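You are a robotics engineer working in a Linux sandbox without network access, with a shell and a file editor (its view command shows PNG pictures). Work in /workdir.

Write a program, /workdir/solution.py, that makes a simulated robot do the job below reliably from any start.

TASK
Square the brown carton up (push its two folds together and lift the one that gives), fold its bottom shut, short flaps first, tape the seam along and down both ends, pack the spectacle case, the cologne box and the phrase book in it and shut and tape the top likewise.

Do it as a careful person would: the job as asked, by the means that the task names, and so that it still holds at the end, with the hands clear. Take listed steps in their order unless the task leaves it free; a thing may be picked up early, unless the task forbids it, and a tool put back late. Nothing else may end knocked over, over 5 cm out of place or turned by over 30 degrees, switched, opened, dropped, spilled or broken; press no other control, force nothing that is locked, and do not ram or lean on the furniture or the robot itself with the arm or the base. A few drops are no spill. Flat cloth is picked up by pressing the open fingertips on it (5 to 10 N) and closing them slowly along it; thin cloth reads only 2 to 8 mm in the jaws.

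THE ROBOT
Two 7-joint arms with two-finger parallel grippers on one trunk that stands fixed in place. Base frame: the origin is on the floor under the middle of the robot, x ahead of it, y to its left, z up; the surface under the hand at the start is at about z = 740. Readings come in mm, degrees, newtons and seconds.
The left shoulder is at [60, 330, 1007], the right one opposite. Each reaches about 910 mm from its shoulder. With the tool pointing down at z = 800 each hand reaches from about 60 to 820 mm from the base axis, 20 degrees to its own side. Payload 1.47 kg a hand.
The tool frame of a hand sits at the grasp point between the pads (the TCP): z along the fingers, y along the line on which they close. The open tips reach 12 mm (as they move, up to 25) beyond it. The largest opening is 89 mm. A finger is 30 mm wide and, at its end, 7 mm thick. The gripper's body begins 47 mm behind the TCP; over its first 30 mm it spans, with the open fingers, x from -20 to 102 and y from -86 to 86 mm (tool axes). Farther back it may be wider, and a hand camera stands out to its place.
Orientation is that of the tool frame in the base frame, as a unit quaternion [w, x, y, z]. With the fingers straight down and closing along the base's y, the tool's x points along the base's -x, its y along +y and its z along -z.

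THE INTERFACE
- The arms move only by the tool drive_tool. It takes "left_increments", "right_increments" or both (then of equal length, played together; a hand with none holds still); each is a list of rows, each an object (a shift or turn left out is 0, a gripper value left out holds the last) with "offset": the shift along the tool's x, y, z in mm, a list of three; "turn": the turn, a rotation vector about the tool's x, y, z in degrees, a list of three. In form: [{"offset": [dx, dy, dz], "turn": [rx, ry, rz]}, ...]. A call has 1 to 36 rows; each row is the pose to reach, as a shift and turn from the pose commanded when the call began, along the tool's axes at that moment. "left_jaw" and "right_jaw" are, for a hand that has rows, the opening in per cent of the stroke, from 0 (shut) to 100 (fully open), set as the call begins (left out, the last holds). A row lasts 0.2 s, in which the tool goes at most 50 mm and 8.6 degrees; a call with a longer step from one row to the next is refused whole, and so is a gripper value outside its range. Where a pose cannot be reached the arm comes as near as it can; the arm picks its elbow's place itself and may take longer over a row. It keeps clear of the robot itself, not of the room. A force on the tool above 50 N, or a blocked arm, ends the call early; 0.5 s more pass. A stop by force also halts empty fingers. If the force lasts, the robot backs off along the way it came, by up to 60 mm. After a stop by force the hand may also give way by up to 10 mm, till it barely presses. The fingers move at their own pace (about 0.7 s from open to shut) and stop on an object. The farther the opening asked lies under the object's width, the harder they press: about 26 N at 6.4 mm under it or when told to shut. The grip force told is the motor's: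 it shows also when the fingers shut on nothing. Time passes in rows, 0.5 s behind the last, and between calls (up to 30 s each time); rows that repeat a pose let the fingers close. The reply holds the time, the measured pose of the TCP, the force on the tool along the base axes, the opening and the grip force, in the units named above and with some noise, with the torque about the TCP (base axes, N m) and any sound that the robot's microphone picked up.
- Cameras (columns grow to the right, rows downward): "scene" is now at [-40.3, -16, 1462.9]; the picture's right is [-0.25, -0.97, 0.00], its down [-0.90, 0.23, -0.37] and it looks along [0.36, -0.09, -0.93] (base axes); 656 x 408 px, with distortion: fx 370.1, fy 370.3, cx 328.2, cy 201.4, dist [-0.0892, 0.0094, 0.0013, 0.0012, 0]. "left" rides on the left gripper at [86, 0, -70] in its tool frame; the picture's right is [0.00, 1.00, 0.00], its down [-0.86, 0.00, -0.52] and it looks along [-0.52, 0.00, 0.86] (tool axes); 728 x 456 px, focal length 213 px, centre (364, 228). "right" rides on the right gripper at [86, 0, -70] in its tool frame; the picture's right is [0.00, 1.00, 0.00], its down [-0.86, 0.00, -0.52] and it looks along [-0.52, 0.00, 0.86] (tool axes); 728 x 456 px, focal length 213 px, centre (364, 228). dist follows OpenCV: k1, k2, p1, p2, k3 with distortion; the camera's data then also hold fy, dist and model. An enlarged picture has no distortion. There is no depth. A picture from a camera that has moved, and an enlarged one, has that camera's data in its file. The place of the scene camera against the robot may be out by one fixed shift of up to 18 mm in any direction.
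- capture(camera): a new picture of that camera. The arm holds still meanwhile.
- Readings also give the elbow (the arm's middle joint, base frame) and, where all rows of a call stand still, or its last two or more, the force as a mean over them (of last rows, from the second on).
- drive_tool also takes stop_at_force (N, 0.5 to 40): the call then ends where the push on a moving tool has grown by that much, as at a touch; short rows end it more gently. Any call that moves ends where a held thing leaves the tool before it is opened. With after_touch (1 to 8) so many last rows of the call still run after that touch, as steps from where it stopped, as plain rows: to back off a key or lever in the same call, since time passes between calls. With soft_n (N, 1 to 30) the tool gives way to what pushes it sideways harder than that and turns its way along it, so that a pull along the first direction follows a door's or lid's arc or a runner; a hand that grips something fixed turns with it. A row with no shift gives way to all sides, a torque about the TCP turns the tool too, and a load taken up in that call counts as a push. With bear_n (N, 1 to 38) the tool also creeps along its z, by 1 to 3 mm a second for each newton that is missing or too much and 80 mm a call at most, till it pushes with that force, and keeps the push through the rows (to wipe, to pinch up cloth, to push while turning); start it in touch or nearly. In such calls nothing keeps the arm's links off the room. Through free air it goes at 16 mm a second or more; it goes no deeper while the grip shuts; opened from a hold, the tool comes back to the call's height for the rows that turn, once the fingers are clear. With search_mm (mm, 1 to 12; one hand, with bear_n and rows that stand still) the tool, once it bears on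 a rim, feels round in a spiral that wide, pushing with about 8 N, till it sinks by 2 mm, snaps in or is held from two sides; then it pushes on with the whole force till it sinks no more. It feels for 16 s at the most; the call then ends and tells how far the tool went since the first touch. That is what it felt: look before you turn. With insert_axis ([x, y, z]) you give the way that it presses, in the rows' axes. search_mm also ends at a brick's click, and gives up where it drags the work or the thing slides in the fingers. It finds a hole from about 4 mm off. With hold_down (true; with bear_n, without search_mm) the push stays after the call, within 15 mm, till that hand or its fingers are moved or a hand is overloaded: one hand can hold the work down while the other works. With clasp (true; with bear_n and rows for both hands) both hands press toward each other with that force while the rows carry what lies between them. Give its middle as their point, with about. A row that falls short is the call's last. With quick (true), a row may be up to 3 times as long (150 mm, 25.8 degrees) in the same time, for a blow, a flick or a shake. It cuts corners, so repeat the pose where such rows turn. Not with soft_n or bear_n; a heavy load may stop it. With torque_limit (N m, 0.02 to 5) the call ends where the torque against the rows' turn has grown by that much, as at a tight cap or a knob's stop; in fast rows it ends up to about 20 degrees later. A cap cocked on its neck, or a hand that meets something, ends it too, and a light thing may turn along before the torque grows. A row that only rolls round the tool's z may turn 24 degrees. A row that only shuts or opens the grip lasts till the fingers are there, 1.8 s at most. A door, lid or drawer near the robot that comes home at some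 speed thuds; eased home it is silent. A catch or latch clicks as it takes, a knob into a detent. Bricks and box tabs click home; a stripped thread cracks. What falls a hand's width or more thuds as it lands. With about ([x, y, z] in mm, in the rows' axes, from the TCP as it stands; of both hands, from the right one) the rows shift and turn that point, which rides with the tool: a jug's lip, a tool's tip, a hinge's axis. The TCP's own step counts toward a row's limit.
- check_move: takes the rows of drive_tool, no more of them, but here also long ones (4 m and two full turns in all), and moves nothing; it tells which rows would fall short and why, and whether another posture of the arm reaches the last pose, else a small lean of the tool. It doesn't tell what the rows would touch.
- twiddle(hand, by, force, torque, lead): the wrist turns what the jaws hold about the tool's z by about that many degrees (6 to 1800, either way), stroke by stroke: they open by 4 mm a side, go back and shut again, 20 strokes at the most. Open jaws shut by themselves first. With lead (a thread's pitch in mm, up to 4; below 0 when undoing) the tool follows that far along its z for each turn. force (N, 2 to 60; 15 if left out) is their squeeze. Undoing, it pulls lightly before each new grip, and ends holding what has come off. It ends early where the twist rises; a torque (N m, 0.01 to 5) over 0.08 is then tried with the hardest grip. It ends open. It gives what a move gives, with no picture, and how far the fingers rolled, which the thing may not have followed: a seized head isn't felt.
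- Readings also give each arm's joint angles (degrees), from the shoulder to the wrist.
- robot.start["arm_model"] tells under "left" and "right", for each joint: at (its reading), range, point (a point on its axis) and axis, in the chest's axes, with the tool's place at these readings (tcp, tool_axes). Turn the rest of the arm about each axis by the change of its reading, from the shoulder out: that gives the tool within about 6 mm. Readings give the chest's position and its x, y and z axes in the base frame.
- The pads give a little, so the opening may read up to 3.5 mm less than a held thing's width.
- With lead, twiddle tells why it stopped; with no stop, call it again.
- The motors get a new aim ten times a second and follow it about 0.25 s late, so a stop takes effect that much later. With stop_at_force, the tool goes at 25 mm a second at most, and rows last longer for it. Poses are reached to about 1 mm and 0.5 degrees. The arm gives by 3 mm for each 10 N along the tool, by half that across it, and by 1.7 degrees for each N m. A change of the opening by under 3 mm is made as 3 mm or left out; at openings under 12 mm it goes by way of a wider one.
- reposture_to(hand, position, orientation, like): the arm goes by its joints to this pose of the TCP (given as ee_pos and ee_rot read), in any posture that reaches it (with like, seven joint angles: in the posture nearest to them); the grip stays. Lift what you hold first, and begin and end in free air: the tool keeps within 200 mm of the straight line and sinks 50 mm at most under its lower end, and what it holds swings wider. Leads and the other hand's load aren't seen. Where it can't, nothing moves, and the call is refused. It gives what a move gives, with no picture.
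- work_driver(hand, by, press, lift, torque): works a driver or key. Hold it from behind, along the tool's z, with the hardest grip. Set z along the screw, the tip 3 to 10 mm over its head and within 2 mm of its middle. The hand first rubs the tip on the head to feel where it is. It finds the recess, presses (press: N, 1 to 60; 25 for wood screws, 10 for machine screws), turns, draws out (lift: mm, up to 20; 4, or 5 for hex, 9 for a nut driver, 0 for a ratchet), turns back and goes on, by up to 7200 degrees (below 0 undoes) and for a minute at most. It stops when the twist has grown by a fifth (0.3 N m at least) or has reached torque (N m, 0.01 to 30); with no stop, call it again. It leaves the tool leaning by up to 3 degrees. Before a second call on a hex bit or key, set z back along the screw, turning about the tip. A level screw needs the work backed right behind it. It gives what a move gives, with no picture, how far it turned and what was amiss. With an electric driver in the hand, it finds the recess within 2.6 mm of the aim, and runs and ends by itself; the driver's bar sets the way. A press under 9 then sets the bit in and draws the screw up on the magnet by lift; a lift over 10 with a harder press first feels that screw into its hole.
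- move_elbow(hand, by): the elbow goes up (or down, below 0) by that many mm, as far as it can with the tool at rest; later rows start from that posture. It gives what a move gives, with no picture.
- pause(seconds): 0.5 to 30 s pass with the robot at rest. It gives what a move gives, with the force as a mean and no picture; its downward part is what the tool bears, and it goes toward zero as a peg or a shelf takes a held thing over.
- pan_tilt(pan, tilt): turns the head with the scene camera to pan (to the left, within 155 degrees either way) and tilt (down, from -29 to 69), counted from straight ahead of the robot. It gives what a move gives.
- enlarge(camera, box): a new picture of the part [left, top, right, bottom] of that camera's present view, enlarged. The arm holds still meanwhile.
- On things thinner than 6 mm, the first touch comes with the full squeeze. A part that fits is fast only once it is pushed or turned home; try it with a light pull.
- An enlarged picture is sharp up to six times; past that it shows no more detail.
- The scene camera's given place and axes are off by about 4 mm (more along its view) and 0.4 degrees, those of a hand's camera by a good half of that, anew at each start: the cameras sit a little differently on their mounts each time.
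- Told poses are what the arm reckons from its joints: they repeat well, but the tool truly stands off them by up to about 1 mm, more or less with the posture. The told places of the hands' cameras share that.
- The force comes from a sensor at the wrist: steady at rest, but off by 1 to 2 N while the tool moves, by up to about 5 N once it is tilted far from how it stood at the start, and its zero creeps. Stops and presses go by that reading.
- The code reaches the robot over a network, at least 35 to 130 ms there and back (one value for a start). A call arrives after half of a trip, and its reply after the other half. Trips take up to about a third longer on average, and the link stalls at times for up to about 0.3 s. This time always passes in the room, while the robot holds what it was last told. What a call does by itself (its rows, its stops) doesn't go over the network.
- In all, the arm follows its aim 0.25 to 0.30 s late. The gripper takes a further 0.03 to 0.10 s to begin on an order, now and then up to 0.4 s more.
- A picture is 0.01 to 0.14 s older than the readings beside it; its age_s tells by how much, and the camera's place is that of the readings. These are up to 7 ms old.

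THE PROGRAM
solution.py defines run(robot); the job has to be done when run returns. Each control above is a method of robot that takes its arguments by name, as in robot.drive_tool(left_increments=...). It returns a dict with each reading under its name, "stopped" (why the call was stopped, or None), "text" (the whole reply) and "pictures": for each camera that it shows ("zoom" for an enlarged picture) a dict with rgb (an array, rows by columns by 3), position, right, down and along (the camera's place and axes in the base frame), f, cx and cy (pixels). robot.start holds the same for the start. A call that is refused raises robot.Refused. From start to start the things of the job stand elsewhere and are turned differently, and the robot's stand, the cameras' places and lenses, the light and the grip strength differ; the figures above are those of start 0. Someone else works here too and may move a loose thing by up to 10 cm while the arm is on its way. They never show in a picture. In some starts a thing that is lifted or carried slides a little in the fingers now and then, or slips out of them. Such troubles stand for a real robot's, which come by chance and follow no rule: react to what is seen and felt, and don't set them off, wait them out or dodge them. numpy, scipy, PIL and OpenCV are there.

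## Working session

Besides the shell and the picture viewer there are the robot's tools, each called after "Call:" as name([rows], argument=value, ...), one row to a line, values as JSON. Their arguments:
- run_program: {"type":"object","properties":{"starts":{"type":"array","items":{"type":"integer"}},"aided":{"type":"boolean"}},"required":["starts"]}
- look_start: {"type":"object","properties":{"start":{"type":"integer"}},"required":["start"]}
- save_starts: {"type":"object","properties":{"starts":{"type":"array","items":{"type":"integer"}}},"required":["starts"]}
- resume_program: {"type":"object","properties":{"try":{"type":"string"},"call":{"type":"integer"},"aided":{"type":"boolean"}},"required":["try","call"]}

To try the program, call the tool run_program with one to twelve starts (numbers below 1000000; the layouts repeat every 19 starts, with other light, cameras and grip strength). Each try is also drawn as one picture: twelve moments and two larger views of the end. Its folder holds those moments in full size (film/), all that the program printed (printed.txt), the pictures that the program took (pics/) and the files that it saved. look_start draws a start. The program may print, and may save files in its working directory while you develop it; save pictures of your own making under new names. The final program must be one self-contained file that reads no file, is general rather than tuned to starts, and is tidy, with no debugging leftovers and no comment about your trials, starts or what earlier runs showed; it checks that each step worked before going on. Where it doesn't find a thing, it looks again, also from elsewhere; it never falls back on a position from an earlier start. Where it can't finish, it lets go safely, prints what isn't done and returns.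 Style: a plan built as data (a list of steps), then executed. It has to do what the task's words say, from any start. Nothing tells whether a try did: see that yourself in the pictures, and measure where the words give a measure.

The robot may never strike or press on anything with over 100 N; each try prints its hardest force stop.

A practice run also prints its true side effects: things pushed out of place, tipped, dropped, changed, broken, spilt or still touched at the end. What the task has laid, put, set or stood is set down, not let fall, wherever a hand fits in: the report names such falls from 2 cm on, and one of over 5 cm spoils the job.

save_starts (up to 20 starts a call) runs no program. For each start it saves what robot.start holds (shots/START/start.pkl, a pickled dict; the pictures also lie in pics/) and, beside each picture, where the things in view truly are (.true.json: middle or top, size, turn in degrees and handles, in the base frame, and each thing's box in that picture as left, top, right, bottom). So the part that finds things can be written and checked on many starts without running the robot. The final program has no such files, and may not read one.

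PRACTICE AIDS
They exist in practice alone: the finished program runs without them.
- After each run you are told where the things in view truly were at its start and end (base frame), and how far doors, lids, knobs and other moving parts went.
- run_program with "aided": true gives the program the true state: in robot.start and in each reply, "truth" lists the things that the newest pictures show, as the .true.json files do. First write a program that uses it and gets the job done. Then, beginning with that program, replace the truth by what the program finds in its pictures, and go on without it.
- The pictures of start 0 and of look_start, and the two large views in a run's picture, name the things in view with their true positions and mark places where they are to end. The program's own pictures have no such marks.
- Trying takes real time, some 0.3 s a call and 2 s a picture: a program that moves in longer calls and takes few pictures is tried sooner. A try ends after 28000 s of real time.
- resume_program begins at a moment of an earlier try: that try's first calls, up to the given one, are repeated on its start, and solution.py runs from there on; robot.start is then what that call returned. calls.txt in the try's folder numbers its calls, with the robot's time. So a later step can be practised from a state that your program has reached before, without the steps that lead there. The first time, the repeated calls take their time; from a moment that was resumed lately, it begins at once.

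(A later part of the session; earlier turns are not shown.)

```bash
cd /workdir && cat src/3_shapes.py src/4_eyes.py src/5_poses.py
```

```text
# ------------------------------------------------------------------ the things

HALF_LENGTH, HALF_WIDTH, HALF_BOARD = 107.0, 72.0, 1.75
SHORT_HINGE, SHORT_FLAP, LONG_HINGE, LONG_FLAP = 44.0, 66.0, 48.0, 70.0
LONG_PANEL, SHORT_PANEL = 210.0, 140.0
# Height of the walls' middle in each attitude, and of the floor inside.
LYING, BOTTOM_UP, TOP_UP, FLOOR = 73.0, 119.0, 50.0, 8.0
ROLLER = 12.0


class Item(NamedTuple):
    colour: str
    size: tuple      # length, width, height
    coloured: float  # how far its colour reaches down its sides
    depth: float     # how far the fingertips reach down its sides
    seat: tuple      # its place along the carton and its height there
    hand_at: float   # the hand's place along the carton, where its camera clears the flaps


ITEMS = {
    'spectacle case': Item('red', (150, 54, 34), 30, 13, (0, FLOOR), 22),
    'cologne box': Item('blue', (100, 56, 36), 34, 24, (48, FLOOR + 34), 30),
    'phrase book': Item('green', (84, 58, 26), 2, 19, (-53, FLOOR + 34), -34),
}


def carton_faces(roll, corner=87.0, bottom=(90, 90), top=(0, 0)):
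    """Walls and flaps, rolled from bottom up; a pair gives how far the short and the long flaps are folded."""
    c, s = cos_sin(corner)
    long = (LONG_PANEL / 2 + 3.7 * s) * Y
    short = (SHORT_PANEL / 2 + 3.7 * s) * vec(s, -c, 0)
    faces = []
    for side in (1, -1):
        for kind, (middle, half, hinge, flap) in enumerate([(long, short, SHORT_HINGE, SHORT_FLAP),
                                                            (short, long, LONG_HINGE, LONG_FLAP)]):
            edge = side * middle + np.outer([1, -1], half)
            inward = -side * unit(middle - half * (middle @ half) / (half @ half))
            faces.append([edge + hinge * Z, edge - hinge * Z])
            for up, angles in ((Z, bottom), (-Z, top)):
                c, s = cos_sin(angles[kind])
                root = edge + np.outer([-4, 4], unit(half)) + (hinge + HALF_BOARD * abs(s)) * up
                faces.append([root, root + (flap + HALF_BOARD * s) * (c * up + s * inward)])
    faces = np.reshape(faces, (-1, 4, 3)) @ turn(Y, roll).T
    return faces + (4 * cos_sin(corner)[0] ** 2 - faces[..., 2].min()) * Z


def gun_disc(radius, heights):
    return np.array([vec(-103.3 + radius * c, 58.7 + radius * s, z)
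                     for c, s in map(cos_sin, range(0, 360, 15)) for z in heights])


# The gun's frame lies under its roller, x pointing away from the handle.
GUN_HUB, GUN_HANDLE = gun_disc(37, [54]), block((-294, -168), (23.8, 43.8), (15, 44))
GUN_OUTLINE = [np.vstack([gun_disc(54, [0, 56]), block((-14, 14), (-14, 28), (0, 58))]), GUN_HANDLE]


class Shape(NamedTuple):
    colour: str
    parts: Callable        # its convex parts, given how far its springy crease is off the usual angle
    yaws: range = range(-30, 31, 15)


def item_shape(item):
    length, width, height = item.size
    box = block((-length / 2, length / 2), (-width / 2, width / 2), (height - item.coloured, height))
    return Shape(item.colour, lambda bend: [box], range(0, 180, 30))


SHAPES = {
    'flat': Shape('card', lambda bend: carton_faces(-90, 2, (0, 0))),
    'tube': Shape('card', lambda bend: carton_faces(-90, 74 + bend, (0, 0))),
    'upended': Shape('card', lambda bend: carton_faces(0, bottom=(0, 0))),
    'bottom folded': Shape('card', lambda bend: carton_faces(0, bottom=(95, 52 + bend))),
    'bottom taped': Shape('card', lambda bend: carton_faces(0)),
    'on its side': Shape('card', lambda bend: carton_faces(90)),
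    'open': Shape('card', lambda bend: carton_faces(180)),
    'flared': Shape('card', lambda bend: carton_faces(180, top=(0, bend - 43))),
    'top folded': Shape('card', lambda bend: carton_faces(180, top=(88, 52 + bend))),
    'top taped': Shape('card', lambda bend: carton_faces(180, top=(90, 90))),
    'tape gun': Shape('red', lambda bend: [GUN_HUB, GUN_HANDLE], range(0, 360, 20)),
    **{name: item_shape(item) for name, item in ITEMS.items()},
}


def outline(name, pose):
    """The convex parts of a whole thing, in the base frame."""
    return [pose.place(part) for part in (GUN_OUTLINE if name == 'tape gun' else SHAPES[name].parts(0))]


class Room(NamedTuple):
    """The free part of the table; what stands beyond it is kept well clear of."""
    front: float
    back: float
    left: float

    def height(self, points):
        x, y = points[..., 0], points[..., 1]
        behind = np.clip(1.7 * (x - self.back), 60, 275)
        return TABLE + np.where((x > self.front + 330) & (y > self.left - 35), 340, behind)



# ------------------------------------------------------------------ seeing

# Colours as log(R / G) and log(G / B), counted from the table's; glossy things look paler under a sheen.
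COLOURS = {'grey': [(0, 0)], 'card': [(0.24, 0.38)], 'tape': [(0.5, 0.85)], 'red': [(0.8, 0.02), (0.45, -0.04)],
           'blue': [(-0.33, -0.42), (-0.15, -0.21)], 'green': [(-0.38, 0.3), (-0.22, 0.16)]}
HEAD_POSES = [(-22, 56), (-22, 68), (0, 54), (-45, 54)]
GOOD_FIT = 0.3


class View:
    """A picture, free of distortion, with each pixel's distance from the known colours."""

    def __init__(self, picture, hidden):
        rgb, f = np.asarray(picture['rgb'], np.uint8), picture['f']
        self.camera = Pose(np.array(picture['position']), np.column_stack([picture[k] for k in ('right', 'down', 'along')]))
        self.f, self.centre = f, vec(picture['cx'], picture['cy'])
        if picture.get('dist') is not None:
            self.f = 0.92 * f
            given, ideal = (np.array([[fx, 0, self.centre[0]], [0, fy, self.centre[1]], Z])
                            for fx, fy in ((f, picture.get('fy', f)), (self.f, self.f)))
            rgb = cv2.undistort(rgb, given, np.array(picture['dist'], float), None, ideal)
        rgb = cv2.GaussianBlur(rgb.astype(np.float32), (0, 0), 0.7)
        self.light = rgb.max(2)
        self.trust = np.clip((self.light - 16) / 16, 0, 1)
        self.trust[self.mask([body for body in hidden if self.depth(body).min() > 15]) > 0] = 0
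        tint = -np.diff(np.log(rgb + 4), axis=2)
        bright = tint[self.light * self.trust > 50]
        if len(bright) > 500:
            plain = np.linalg.norm(bright - np.percentile(bright, 25, 0), axis=1) < 0.15
            tint -= np.median(bright[plain] if plain.any() else bright, 0)
        self.distance = {name: np.min([cv2.magnitude(tint[..., 0] - a, tint[..., 1] - b) for a, b in shades], 0)
                         for name, shades in COLOURS.items()}

    def depth(self, points):
        return (points - self.camera.p) @ self.camera.R[:, 2]

    def project(self, points):
        local = (points - self.camera.p) @ self.camera.R
        return self.centre + self.f * local[..., :2] / np.maximum(local[..., 2:], 10)

    def on_level(self, pixels, z):
        rays = np.column_stack([(pixels - self.centre) / self.f, np.ones(len(pixels))]) @ self.camera.R.T
        return self.camera.p + rays * (z - self.camera.p[2]) / np.minimum(rays[:, 2:], -1e-3)

    def sample(self, image, points):
        """Values of an image at a grid of points in the base frame; nothing where they are out of view."""
        return cv2.remap(image, self.project(points).astype(np.float32), None, cv2.INTER_LINEAR)

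    def mask(self, bodies):
        mask = np.zeros(self.light.shape, np.uint8)
        for body in bodies:
            cv2.fillConvexPoly(mask, cv2.convexHull(np.int32(16 * self.project(body))), 1, shift=4)
        return mask

    def evidence(self, colour):
        """1 where a pixel has the colour, -1 where it has another, 0 where it says nothing."""
        other = np.min([distance for name, distance in self.distance.items() if name != colour], 0)
        evidence = np.clip((other - self.distance[colour]) / 0.2, -1, 1) * self.trust
        if colour == 'card':
            # Tape and packed things lie within the carton's outline.
            evidence[(evidence < 0) & (other < self.distance['grey'])] = 0
        return evidence


class Sighting(NamedTuple):
    pose: Pose
    bend: float
    misfit: float    # the share of the shape and its surroundings that looks otherwise


def find(name, views, guess, reach):
    """Lays a shape over the patches of its colour, within reach of a guess."""
    shape = SHAPES[name]
    sharp = [view.evidence(shape.colour) for view in views]
    soft = [cv2.GaussianBlur(evidence, (0, 0), 2) for evidence in sharp]
    middle = np.mean([part.mean(0) for part in shape.parts(0)][:None if shape.colour == 'card' else 1], 0)

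    def pose_of(x, y, yaw, bend):
        return on_table(x, y, yaw) @ Pose(-middle * (X + Y), np.eye(3))

    def masks(state):
        pose = pose_of(*state)
        bodies = [pose.place(part) for part in shape.parts(state[3])]
        return [view.mask(bodies) for view in views]

    def cost(state):
        return 0.02 * state[3] ** 2 - sum(cv2.mean(evidence, mask)[0] * cv2.countNonZero(mask)
                                          for evidence, mask in zip(soft, masks(state)))

    def settle(state, size):
        simplex = np.vstack([state, state + size * np.diag([1, 1, 0.6, 1])])
        return minimize(cost, state, method='Nelder-Mead',
                        options={'initial_simplex': simplex, 'xatol': size / 25, 'fatol': np.inf, 'maxfev': 250}).x

    def misfit(state):
        agrees = differs = area = 0
        for evidence, mask in zip(sharp, masks(state)):
            core, near, far = (operation(mask, np.ones((size, size), np.uint8)) > 0
                               for operation, size in ((cv2.erode, 3), (cv2.dilate, 5), (cv2.dilate, 15)))
            agrees += np.maximum(evidence[core], 0).sum()
            differs += np.maximum(-evidence[core], 0).sum() + np.maximum(evidence[far & ~near], 0).sum()
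            area += core.sum()
        if agrees < max(100, 0.2 * area) or np.linalg.norm(state[:2] - expected[:2]) > reach:
            return 1.0
        return (differs + 0.02 * area) / (agrees + differs)

    def seeds(places):
        return [min((vec(*place[:2], guess.yaw + yaw, 0) for yaw in shape.yaws), key=cost) for place in places]

    expected = guess.place(middle)
    starts = sorted(seeds(expected + block((0, -60, 60), (0, -60, 60), [0])), key=cost)[:3]
    for view, evidence in zip(views, soft):
        _, _, stats, centres = cv2.connectedComponentsWithStats(np.uint8(evidence > 0.3))
        largest = [i for i in 1 + np.argsort(-stats[1:, cv2.CC_STAT_AREA])[:6] if stats[i, cv2.CC_STAT_AREA] > 60]
        starts += seeds(p for p in view.on_level(centres[largest], expected[2]) if np.linalg.norm(p - expected) < reach)
    state = settle(settle(min((settle(start, 16) for start in starts), key=misfit), 6), 2)
    if name in ITEMS:
        state[2] = guess.yaw + (state[2] - guess.yaw + 90) % 180 - 90
    return Sighting(pose_of(*state), state[3], misfit(state))


def find_room(view, flat, things):
    """The table's front and left edges, and the foot of whatever stands behind the things."""
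    bodies = [part for name, pose in {**things, 'flat': flat}.items() for part in outline(name, pose)]
    corners = np.vstack(bodies)

    def grid(xs, ys):
        return np.stack(np.broadcast_arrays(xs[:, None], ys, TABLE), 2)

    def edge(places, light):
        """Going outward, the first steep fall in brightness."""
        profile = np.median(light, 1)
        fall = profile[:-2] - profile[2:]
        return places[1 + np.argmax(fall >= 0.6 * fall.max())]

    xs, ys = np.arange(corners[:, 0].min() + 15, 120, -3), flat.p[1] + np.arange(0, 300, 10)
    front = edge(xs, view.sample(view.light, grid(xs, ys)))
    xs, ys = front + np.arange(20, 330, 10), corners[:, 1].max() + np.arange(0, 300, 3)
    left = edge(ys, view.sample(view.light, grid(xs, ys)).T)
    printed = np.uint8(view.evidence('card') > 0.5) & ~cv2.dilate(view.mask(bodies), np.ones((13, 13), np.uint8))
    xs, ys = np.arange(flat.p[0], 1000, 3), np.arange(-650, left - 60, 3)
    rows = np.flatnonzero(view.sample(printed, grid(xs, ys)).sum(1) > 6)
    return Room(front, xs[rows[0]] - 70 if len(rows) else xs[-1], left)


class Eyes:
    def __init__(self, hands):
        self.hands = hands

    def look(self, cameras):
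        pictures = [self.hands.call('capture', camera=camera)['pictures'][camera] for camera in cameras]
        hidden = self.hands.outlines()
        if self.hands.holding.get('right') == 'tape gun':
            hidden += outline('tape gun', self.hands.pose('right') @ GRIP_IN_GUN.inverse())
        return [View(picture, hidden) for picture in pictures]

    def spot(self, name, guess, cameras):
        """The exact pose from the hands' cameras, or None."""
        sighting = find(name, self.look(cameras), guess, 140)
        return sighting.pose if sighting.misfit < GOOD_FIT else None

    def search(self, guesses, reach):
        """Rough poses from the head, which is turned till each thing has been seen; also the first view."""
        found, views = {}, []
        for pan, tilt in HEAD_POSES:
            self.hands.call('pan_tilt', pan=pan, tilt=tilt)
            views += self.look(['scene'])
            for name in guesses.keys() - found.keys():
                sighting = find(name, views[-1:], guesses[name], reach)
                if sighting.misfit < GOOD_FIT:
                    found[name] = sighting.pose
            if len(found) == len(guesses):
                return found, views[0]
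        raise Trouble('not seen: ' + ', '.join(guesses.keys() - found.keys()))

# ------------------------------------------------------------------ hand poses in the carton's frame

DOWN = axes(-Z, X)
FOLD_OPENING, CLASP_OPENING = 44.5, 44.5


def from_end(hand, elevation):
    """Pointing at the carton from the hand's own end, the camera on top."""
    c, s = cos_sin(elevation)
    return axes(-(c * SIDE[hand] * Y + s * Z), Z)


def leaning(hand, lean):
    """Pointing down and a little inward, the camera on the outside."""
    return turn(X, -SIDE[hand] * lean) @ axes(-Z, SIDE[hand] * Y)


ASLANT = turn(Z, 42) @ from_end('left', 32)


def on_folds(hand, long_slope, short_slope, gap=0.0):
    """Fingers' edges on a fold of the flat carton, whose lower panels rise at these slopes."""
    side, panel, slope, other = ((1, LONG_PANEL, long_slope, short_slope) if hand == 'left' else
                                 (-1, SHORT_PANEL, short_slope, long_slope))
    c, s = cos_sin(slope)
    bulge = 2.4 * cos_sin((long_slope + short_slope) / 2)[1] + gap
    fold = vec(0, (SHORT_PANEL - LONG_PANEL) / 2 + side * (panel * c + bulge), 4 + panel * s)
    R = leaning(hand, max(0, other - 60))
    return fingertips(fold + min(11, fold[2] - 2) * R[:, 2], R, FOLD_OPENING, -FINGER_HALF_WIDTH)


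def on_end_wall(hand, height, roll, gap=0.0):
    """Fingertips on an end wall, rolled about the carton's long axis."""
    rolled = turn(Y, roll)
    point = height * Z + rolled @ vec(0, SIDE[hand] * (HALF_LENGTH + HALF_BOARD + gap), 20)
    return fingertips(point, rolled @ from_end(hand, 50), CLASP_OPENING, FINGER_HALF_WIDTH)


def on_flap(hinge, way, angle, radius, R, opening=0.0):
    """A fingertip behind a flap that is tilted by an angle toward a way."""
    c, s = cos_sin(angle)
    normal = s * Z - c * way
    thickness = FINGER_THICKNESS / 2 if opening else FINGER_THICKNESS
    stand_off = HALF_BOARD + FINGER_HALF_WIDTH * abs(normal @ R[:, 0]) + thickness * abs(normal @ R[:, 1])
    return fingertips(hinge + radius * (c * Z + s * way) + stand_off * normal, R, opening)


def on_short_bottom_flap(hand, angle):
    way = -SIDE[hand] * Y
    return on_flap((BOTTOM_UP + SHORT_HINGE) * Z - HALF_LENGTH * way, way, angle, 45, leaning(hand, 17))


def on_long_bottom_flap(hand, angle):
    """The left hand folds the near flap, the right the far one."""
    way = SIDE[hand] * X
    return on_flap(vec(0, -5 * SIDE[hand], BOTTOM_UP + LONG_HINGE) - HALF_WIDTH * way, way, angle, 52, leaning(hand, 35))


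def on_short_top_flap(hand, angle):
    """The right hand is open, so that its second finger comes down on the left flap."""
    hinge = vec(0, SIDE[hand] * HALF_LENGTH, TOP_UP + SHORT_HINGE)
    if hand == 'left':
        return on_flap(hinge - 15 * X, -Y, angle, 42, from_end(hand, 35))
    spread = (STROKE + FINGER_THICKNESS) / 2
    radius = np.interp(angle, [55, 78], [45, HALF_LENGTH - spread])
    return on_flap(hinge + 33 * X, Y, angle, radius, DOWN, STROKE).moved(spread * Y)


def on_long_top_flap(hand, angle):
    """As at the bottom; while it still leans outward, the flap is pushed by its edge."""
    R, along = (turn(Z, 45) @ leaning(hand, 40), 20) if hand == 'left' else (from_end(hand, 45), -30)
    way = SIDE[hand] * X
    pose = on_flap(vec(0, along, TOP_UP + LONG_HINGE) - HALF_WIDTH * way, way, max(angle, 0), 52, R)
    c, s = cos_sin(min(angle, 0))
    return pose.moved(LONG_FLAP * (s * way + (c - 1) * Z))


def inside_long_flap(hand, angle):
    way = -SIDE[hand] * X
    return on_flap(vec(0, 12 * SIDE[hand], TOP_UP + LONG_HINGE) + HALF_WIDTH * way, way, angle, 55, from_end(hand, 55))


def astride_seam(top, along):
    return fingertips(vec(0, along, top), ASLANT, STROKE, -FINGER_HALF_WIDTH)


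ROLLER_IN_GUN = Pose(28.5 * Z, np.eye(3))
GRIP_IN_GUN = Pose(vec(-197, 33.8, 31.5), axes(X - Z, X + Z))
GRIP_AT_ROLLER = ROLLER_IN_GUN.inverse() @ GRIP_IN_GUN


def carrying_gun(along, height):
    """The gun half way between lying and taping."""
    return Pose(vec(130, along, height), turn(Y, 45)) @ GRIP_AT_ROLLER


def taping(along, height, lean, push=np.zeros(3)):
    """Tool pose that has the roller at a place over the seam, and bears on it with a push."""
    c, s = cos_sin(lean)
    tool = Pose(vec(0, along, height), axes(X, s * Y - c * Z)) @ GRIP_AT_ROLLER
    lever = (vec(0, along, height) - tool.p) / 1000
    give = 0.2 * push + 1000 * np.cross(math.radians(1.7) * np.cross(lever, push), lever)
    return tool.moved(give)
```

```bash
cd /workdir && cat src/6_job.py
```

```text
# ------------------------------------------------------------------ the steps

def choose_site(flat, things, room):
    """Where to work on the carton: in easy reach of both arms, and with room round it and on the way there."""
    others = np.vstack([np.linspace(part, np.roll(part, shift, 0), 5).reshape(-1, 3)
                        for name, pose in things.items() for part in outline(name, pose) for shift in (2, 4)])

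    def room_round(pose, half_x, half_y):
        return np.max(np.abs(pose.inverse().place(others))[:, :2] - (half_x, half_y), 1).min()

    def site_fault(site):
        x, y, _ = site.p
        way = [flat.toward(site, part) for part in (0.25, 0.5, 0.75, 1)]
        return (fault(min(room_round(pose, 118, 175) for pose in way), 45) + fault(room_round(site, 40, 215), 45)
                + fault(room.back - x - 118, 45) + fault(x - room.front - 45, 45)
                + ((x - 380) / 70) ** 4 + ((y + 250) / 150) ** 4 + 0.02 * ((y + 250) / 100) ** 2)

    return min((on_table(x, y) for x in range(330, 441, 10) for y in range(-400, -79, 10)), key=site_fault)


class Job:
    def __init__(self, robot):
        self.hands = Hands(robot)
        self.eyes = Eyes(self.hands)
        self.room = Room(200.0, 550.0, 120.0)
        self.things = {}
        self.carton = self.site = self.gun_home = None

    # -- helpers

    def enter(self, ways, openings):
        """Brings hands to the first poses of their ways, by way of the travel height."""
        self.hands.begin(ways, self.room)
        self.hands.move({hand: way[0] for hand, way in ways.items()}, 45, openings=openings)

    def park(self, *which):
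        self.hands.rise(*SIDE)
        for hand in which:
            rest = Pose(vec(230, 540 * SIDE[hand], TRAVEL_HEIGHT), DOWN)
            if self.hands.aim[hand].gap(rest)[0] > 10:
                self.enter({hand: [rest]}, {})

    def home_in(self, name, guess, hover):
        """Keeps hands at hover(pose) till their cameras find the thing where they are aimed."""
        for _ in range(5):
            seen = self.eyes.spot(name, guess, list(hover(guess)))
            pose = seen or self.eyes.search({name: guess}, 250)[0][name]
            self.hands.move(hover(pose))
            distance, angle = guess.gap(pose)
            if seen and distance < 15 and angle < 6:
                return pose
            guess = pose
        raise Trouble(f'no steady sight of the {name}')

    def in_carton(self, local):
        return [self.carton @ pose for pose in local]

    def aim_at_carton(self, shape, hover):
        self.carton = self.home_in(shape, self.carton, lambda carton: {hand: carton @ hover[hand] for hand in hover})

    def approach_carton(self, shape, local, openings, height=90):
        """Takes the hands over the first of their poses in the carton's frame, and looks."""
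        hover = {hand: way[0].moved(height * Z) for hand, way in local.items()}
        self.enter({hand: self.in_carton([hover[hand]] + way) for hand, way in local.items()}, openings)
        self.aim_at_carton(shape, hover)

    def follow(self, local, step=35, **options):
        return self.hands.move({hand: self.in_carton([way] if isinstance(way, Pose) else way)
                                for hand, way in local.items()}, step, **options)

    def carry_carton(self, frames, step, **options):
        """Moves the carton's frame through poses, both hands riding with it."""
        grips = {hand: self.carton.inverse() @ self.hands.aim[hand] for hand in SIDE}
        rows = fill_in([[self.carton] + frames], step, 3)[0]
        touched = self.hands.move({hand: [frame @ grip for frame in rows] for hand, grip in grips.items()}, **options)
        self.carton = frames[-1]
        return touched

    def inward(self):
        return {hand: -side * self.carton.R[:, 1] for hand, side in SIDE.items()}

    # -- the carton's body

    def survey(self):
        self.park(*SIDE)
        self.things, view = self.eyes.search(dict.fromkeys(['flat', 'tape gun', *ITEMS], on_table(450, -200)), 750)
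        self.carton = self.things.pop('flat')
        self.room = find_room(view, self.carton, self.things)
        self.gun_home = self.things['tape gun']
        self.site = choose_site(self.carton, self.things, self.room)

    def slide_flat(self):
        """Slides the flat carton to where both folds and all later steps have room."""
        hands = self.hands
        rest = {hand: fingertips(vec(0, 130 * side, 14), from_end(hand, 65), FOLD_OPENING, -FINGER_HALF_WIDTH)
                for hand, side in SIDE.items()}
        self.approach_carton('flat', {hand: [pose, self.carton.inverse() @ self.site @ pose] for hand, pose in rest.items()},
                             dict.fromkeys(SIDE, FOLD_OPENING), 130)
        hands.tare(*SIDE)
        self.follow(rest, 20)
        hands.press(dict.fromkeys(SIDE, -Z), 8, 3.5)
        self.carry_carton([self.site], 8)
        hands.shift(dict.fromkeys(SIDE, 60 * Z), 15)

    def square_up(self):
        """Pushes the folds together, lifts the left one and bends the creases past square."""
        hands = self.hands

        def folds(*slopes, gap=0.0):
            knots = [np.linspace(a, b, 9)[1:] for a, b in zip(slopes, slopes[1:])]
            return {hand: [on_folds(hand, *pair, gap) for pair in (np.vstack(knots) if knots else slopes)] for hand in SIDE}

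        beside = {hand: on_folds(hand, 0, 0, 9) for hand in SIDE}
        whole = folds((0, 0), (63, 63), (8, 72))
        self.approach_carton('flat', {hand: [beside[hand]] + whole[hand] for hand in SIDE},
                             dict.fromkeys(SIDE, FOLD_OPENING), 110)
        hands.tare(*SIDE)
        self.follow({hand: pose.moved(8 * Z) for hand, pose in beside.items()}, 20)
        self.follow(beside, 3)
        hands.press(self.inward(), 22, 3.3)
        self.carton = self.carton.moved(np.mean([hands.pose(hand).p - (self.carton @ beside[hand]).p for hand in SIDE], 0)
                                        @ self.carton.R[:, 1] * self.carton.R[:, 1])
        hands.shift({'left': 36 * Z + 2 * self.inward()['left']}, 2)
        self.follow(folds((13, 2), (25, 8)), 6)
        span = np.linalg.norm(hands.pose('left').p - hands.pose('right').p)
        print('span', span)
        self.follow(folds((25, 8), (45, 45), (63, 63)), 10)
        hands.wait(15)
        self.follow(folds((63, 63), (45, 41), (8, 72)), 10)
        hands.shift({hand: -25 * way for hand, way in self.inward().items()}, 3)
        self.carton = self.carton @ Pose(52 * Y, np.eye(3))

    def roll(self, shape, before, after):
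        """Clasps the end walls and gives the carton a quarter turn away from the robot."""
        hands = self.hands
        aloft, rolls = 160.0, sweep(-45, 45, 5)
        gap = 32 if shape == 'tube' else 18
        to_site = self.carton.inverse() @ self.site
        self.approach_carton(shape, {hand: [on_end_wall(hand, before, -45, gap)]
                                     + [to_site @ on_end_wall(hand, aloft, roll) for roll in rolls[::3]]
                                     + [to_site @ on_end_wall(hand, after, 45, 18)] for hand in SIDE},
                             dict.fromkeys(SIDE, CLASP_OPENING), 130)
        hands.tare(*SIDE)
        self.follow({hand: on_end_wall(hand, before, -45, gap) for hand in SIDE}, 20)
        self.follow({hand: on_end_wall(hand, before, -45, -2) for hand in SIDE}, 3)
        hands.press(self.inward(), 12, 2.5)
        self.carry_carton([self.carton.moved(20 * Z), self.site.moved((aloft - before) * Z)], 10)
        axis = Pose(before * Z, np.eye(3))
        self.carton = self.carton @ axis
        self.carry_carton([self.carton @ Pose(np.zeros(3), turn(Y, 90))], 10)
        require(all(hands.force(hand) @ way < -4 for hand, way in self.inward().items()), 'the carton slipped out')
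        hands.shift(dict.fromkeys(SIDE, (after + 9 - aloft) * Z), 10)
        hands.shift(dict.fromkeys(SIDE, -20 * Z), 1.5, stop_at_force=3)
        self.carton = self.site
        hands.shift({hand: -20 * way for hand, way in self.inward().items()}, 4)

    # -- the flaps

    def shut_bottom(self):
        """Folds opposite flaps together; the short ones go far in, so that they stay down."""
        hands = self.hands

        def arcs(on_flap, first, last):
            return {hand: [on_flap(hand, angle) for angle in sweep(first, last, 7)] for hand in SIDE}

        short, long = arcs(on_short_bottom_flap, -22, 150), arcs(on_long_bottom_flap, -22, 86)
        across = {hand: [on_short_bottom_flap(hand, 70).moved(100 * Z), long[hand][0].moved(60 * Z), long[hand][0]]
                  for hand in SIDE}
        self.approach_carton('upended', {hand: short[hand] + across[hand] + long[hand] for hand in SIDE},
                             dict.fromkeys(SIDE, 0))
        hands.tare(*SIDE)
        self.follow({hand: way[0] for hand, way in short.items()}, 15)
        self.follow(short)
        peek(self, 'short')
        hands.press({hand: -way for hand, way in self.inward().items()}, 9, 2)
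        peek(self, 'spread')
        self.follow(arcs(on_short_bottom_flap, 150, 70))
        self.follow(across, 20)
        peek(self, 'across')
        require(not self.follow(long, stop_at_force=16), 'the long flaps are blocked')
        peek(self, 'long')
        hands.shift(dict.fromkeys(SIDE, -8 * Z), 2)
        peek(self, 'pressed')
        hands.wait(20)
        self.follow(arcs(on_long_bottom_flap, 84, 35))
        hands.shift(dict.fromkeys(SIDE, 60 * Z))

    def shut_top(self):
        """Folds the short flaps, and holds them down till a long flap lies over them."""
        hands = self.hands
        angles = {'left': [*sweep(-22, 55, 7), *np.linspace(60, 99, 7), *[99] * 7],
                  'right': [*sweep(-22, 55, 7), *[55] * 7, *np.linspace(60, 94, 7)]}
        short = {hand: [on_short_top_flap(hand, angle) for angle in angles[hand]] for hand in SIDE}

        def long(hand, first, last):
            return [on_long_top_flap(hand, angle) for angle in sweep(first, last, 7)]

        wide = {hand: on_long_top_flap(hand, -55).moved(-20 * side * X) for hand, side in SIDE.items()}
        round_corner = [short['left'][-1].moved(vec(0, 25, 45)), short['left'][-1].moved(vec(0, 100, 70)),
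                        wide['left'].moved(vec(0, 120, 50)), wide['left']]
        over_the_top = [short['right'][-1].moved(vec(5, 0, 110)), short['right'][-1].moved(vec(40, -50, 110)),
                        wide['right'].at_height(TOP_UP + 190), wide['right']]
        self.approach_carton('flared', in_turn(short, {'left': round_corner + long('left', -55, 56)},
                                               {'right': over_the_top[:2]}, {'left': long('left', 56, 90)},
                                               {'right': over_the_top[2:] + long('right', -55, 90)}),
                             {'left': 0, 'right': STROKE})
        hands.tare(*SIDE)
        self.follow({hand: way[0] for hand, way in short.items()}, 15)
        self.follow(short)
        peek(self, 'short')
        hands.shift({'right': -8 * Z}, 3)
        hands.press({'right': -Z}, 16, 2.5)
        self.follow({'left': round_corner}, 20)
        peek(self, 'held')
        require(not self.follow({'left': long('left', -55, 56)}, stop_at_force=16), 'the near long flap is blocked')
        peek(self, 'near 62')
        self.follow({'right': over_the_top[:2]}, 15)
        peek(self, 'left alone')
        self.follow({'left': long('left', 56, 90)})
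        hands.press({'left': -Z}, 14, 2.5)
        peek(self, 'near')
        self.follow({'right': over_the_top[2:]}, 25, openings={'right': 0})
        require(not self.follow({'right': long('right', -55, 86)}, stop_at_force=16), 'the far long flap is blocked')
        hands.shift({'right': -8 * Z}, 2)
        peek(self, 'far')
        hands.wait(20)
        self.follow({hand: long(hand, 84, 35) for hand in SIDE})
        hands.shift(dict.fromkeys(SIDE, 60 * Z))

    def flare_flaps(self):
        """Bends the long flaps outward, so that the gripper's knuckles fit between them."""
        ways = {hand: [inside_long_flap(hand, angle) for angle in sweep(-18, 90, 7)] for hand in SIDE}
        self.approach_carton('open', ways, dict.fromkeys(SIDE, 0))
        self.follow({hand: way[0] for hand, way in ways.items()}, 15)
        self.follow(ways)
        self.follow({hand: way[:6:-1] for hand, way in ways.items()})
        self.hands.shift(dict.fromkeys(SIDE, 80 * Z))

    # -- the tape

    def take_gun(self):
        hands = self.hands
        over = GRIP_IN_GUN.moved(130 * Z)
        gun = self.things['tape gun'] = self.home_in('tape gun', self.things['tape gun'], lambda gun: {'right': gun @ over})
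        hands.tare('right')
        hands.move({'right': gun @ GRIP_IN_GUN}, 15)
        hands.set_jaws({'right': 0})
        require(17 < hands.opening('right') < 28, "the gun's handle is not in the fingers")
        hands.holding['right'] = 'tape gun'
        hands.move({'right': gun @ over}, 15)

    def put_gun_back(self):
        hands = self.hands
        home = self.gun_home @ GRIP_IN_GUN
        hands.move({'right': [home.moved(130 * Z), home.moved(10 * Z)]}, 25)
        hands.shift({'right': -20 * Z}, 1.5, stop_at_force=4)
        del hands.holding['right']
        hands.set_jaws({'right': 62})
        hands.shift({'right': 100 * Z}, 20)
        self.things['tape gun'] = self.gun_home

    def tape(self, shape, middle):
        """One strip: up the left end, along the seam, down the right end, cut on the blade."""
        hands = self.hands
        top = middle + LONG_HINGE + HALF_BOARD
        end, seam, low = HALF_LENGTH + HALF_BOARD, top + ROLLER, top - 46
        wall = end + ROLLER
        to_left_end = [carrying_gun(-wall - 60, top + 85), carrying_gun(wall + 35, top + 85), taping(wall + 40, top, 0),
                       taping(wall + 12, low, 0)]
        off_right_end = [taping(-wall - 35, low + 10, 36), taping(-wall - 35, top, 36), to_left_end[0]]
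        aside, hover = astride_seam(top + 58, 20).moved(-110 * X), astride_seam(top + 58, -55)
        pick_up = [self.carton.inverse() @ self.things['tape gun'] @ GRIP_IN_GUN.moved(height * Z) for height in (130, 0, 130)]
        ways = in_turn({'right': pick_up[:1], 'left': [aside]}, {'right': pick_up[1:] + to_left_end[:3]},
                       {'left': [hover, astride_seam(top, -55)]},
                       {'right': [to_left_end[3], taping(wall, seam, 0), taping(end - 30, seam, 0)]},
                       {'left': [hover, aside]}, {'right': [taping(20, seam, 33), taping(-80, seam, 55)]},
                       {'left': [astride_seam(top + 50, 62), astride_seam(top, 62)]},
                       {'right': [taping(-wall, seam, 55), taping(-wall, low, 55)] + off_right_end},
                       {'left': [aside]}, {'right': pick_up[:2]})
        self.enter({hand: self.in_carton(way) for hand, way in ways.items()}, {'right': 62, 'left': STROKE})
        self.take_gun()
        self.follow({'right': to_left_end[:3]}, 25)
        self.aim_at_carton(shape, {'left': aside, 'right': to_left_end[2]})
        self.follow({'left': hover})
        hands.tare(*SIDE)
        self.follow({'left': astride_seam(top + 2, -55)}, 6)
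        hands.press({'left': -Z}, 18, 3.5)

        along = self.carton.R[:, 1]
        hands.heard.clear()
        self.follow({'right': to_left_end[2:] + [taping(wall, low, 0)]}, 15)
        hands.press({'right': -along}, 8, 0.8)
        hands.shift({'right': (top - 12 - low) * Z}, 4)
        peek(self, ('wall 1', ''.join(h[0] for h in hands.heard)))
        hands.shift({'right': (12 + ROLLER - 2) * Z}, 3)
        peek(self, ('up', len(hands.heard)))
        self.follow({'right': taping(end - 14, seam - 2, 0)}, 3)
        peek(self, ('in', len(hands.heard)))
        hands.press({'right': -Z}, 10, 3.5)
        peek(self, ('pressed', len(hands.heard)))
        hands.shift({'right': -16 * along}, 4)
        peek(self, ('corner', len(hands.heard)))
        sunk = (self.carton.inverse() @ hands.aim['right']).p[2] - taping(0, seam, 0, -10 * Z).p[2]
        print('sunk', sunk)
        seam += sunk
        self.follow({'left': astride_seam(top + 40, -55)}, 10)
        self.follow({'left': aside})
        self.follow({'right': [taping(place, seam, np.interp(place, [-20, 80], [55, 0]), -9 * Z)
                               for place in sweep(76, -80, 6)]}, 12)
        peek(self, ('seam', ''.join(h[0] for h in hands.heard)))
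        self.follow({'left': [astride_seam(top + 50, 62), astride_seam(top + 15, 62)]})
        self.follow({'left': astride_seam(top + 1, 62)}, 4)
        hands.press({'left': -Z}, 16, 3.5)
        self.follow({'right': [taping(-end + 4, seam, 55, -9 * Z), taping(-end - 7, top + 8, 55), taping(-wall, top - 8, 55)]}, 4)
        peek(self, ('corner 2', ''.join(h[0] for h in hands.heard)))
        hands.press({'right': along}, 8, 0.9)
        hands.shift({'right': (low - top + 8) * Z}, 4)
        peek(self, ('wall 2', ''.join(h[0] for h in hands.heard)))
        self.follow({'right': [taping(-wall, low, lean, 4 * Y) for lean in sweep(55, 36, 2)]})
        peek(self, ('cut', ''.join(h[0] for h in hands.heard)))
        self.follow({'right': off_right_end}, 15)
        self.follow({'left': astride_seam(top + 40, 62)}, 10)
        self.follow({'left': aside})
        self.put_gun_back()

    # -- packing

    def pack(self, name):
        hands, item = self.hands, ITEMS[name]
        _, width, height = item.size
        camera = -math.copysign(1, item.hand_at)
        grip = fingertips(vec(camera * (item.hand_at - item.seat[0]), 0, height - item.depth), DOWN, width)
        seated = Pose(vec(0, *item.seat), turn(Z, 90 * camera)) @ grip
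        above = seated.at_height(235)

        def way(hand, thing):
            in_reach, at = hands.arms[hand].in_reach, thing @ grip
            return [in_reach(at.moved(110 * Z - 45 * at.R[:, 0])), at.moved(45 * Z), at, at.moved(45 * Z),
                    in_reach(at.at_height(TABLE + 235)), self.carton @ above, self.carton @ seated]

        hands.rise(*SIDE)
        hand, thing = min(((hand, self.things[name] @ Pose(np.zeros(3), turn(Z, yaw))) for hand in SIDE for yaw in (0, 180)),
                          key=lambda choice: hands.fault_of(choice[0], way(*choice), self.room))
        self.park(OTHER[hand])
        self.enter({hand: way(hand, thing)}, {hand: width + 18})
        thing = self.things[name] = self.home_in(name, thing, lambda thing: {hand: way(hand, thing)[0]})
        hands.tare(hand)
        hands.move({hand: way(hand, thing)[1:3]}, 15)
        hands.set_jaws({hand: width - 7})
        print('width', hands.opening(hand))
        require(abs(hands.opening(hand) - width) < 5, f'the {name} is not in the fingers')
        hands.holding[hand] = name
        hands.move({hand: way(hand, thing)[3:6]}, 22)
        self.aim_at_carton('flared', {hand: above})
        self.follow({hand: seated.moved(16 * Z)}, 15)
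        self.follow({hand: seated.moved(-8 * Z)}, 1.5, stop_at_force=4)
        print('seated at', (self.carton.inverse() @ hands.pose(hand)).p - seated.p)
        del hands.holding[hand]
        hands.set_jaws({hand: width + 7})
        self.follow({hand: above}, 15)

    def finish(self):
        self.park(*SIDE)


PLAN = [
    ('find the things', Job.survey),
    ('slide the flat carton clear', Job.slide_flat),
    ('square the carton up', Job.square_up),
    ('stand it bottom up', Job.roll, 'tube', LYING, BOTTOM_UP),
    ('fold the bottom shut', Job.shut_bottom),
    ('tape the bottom', Job.tape, 'bottom folded', BOTTOM_UP),
    ('lay it on its side', Job.roll, 'bottom taped', BOTTOM_UP, LYING),
    ('stand it top up', Job.roll, 'on its side', LYING, TOP_UP),
    ('spread the top flaps', Job.flare_flaps),
    *[(f'pack the {name}', Job.pack, name) for name in ITEMS],
    ('fold the top shut', Job.shut_top),
    ('tape the top', Job.tape, 'top folded', TOP_UP),
    ('take the hands clear', Job.finish),
]


def run(robot):
    job = Job(robot)
    for number, (title, step, *arguments) in enumerate(PLAN):
        try:
            step(job, *arguments)
        except Trouble as trouble:
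            print(f'Could not {title}: {trouble}.')
            print('Not done: ' + '; '.join(entry[0] for entry in PLAN[number:]) + '.')
            return
```

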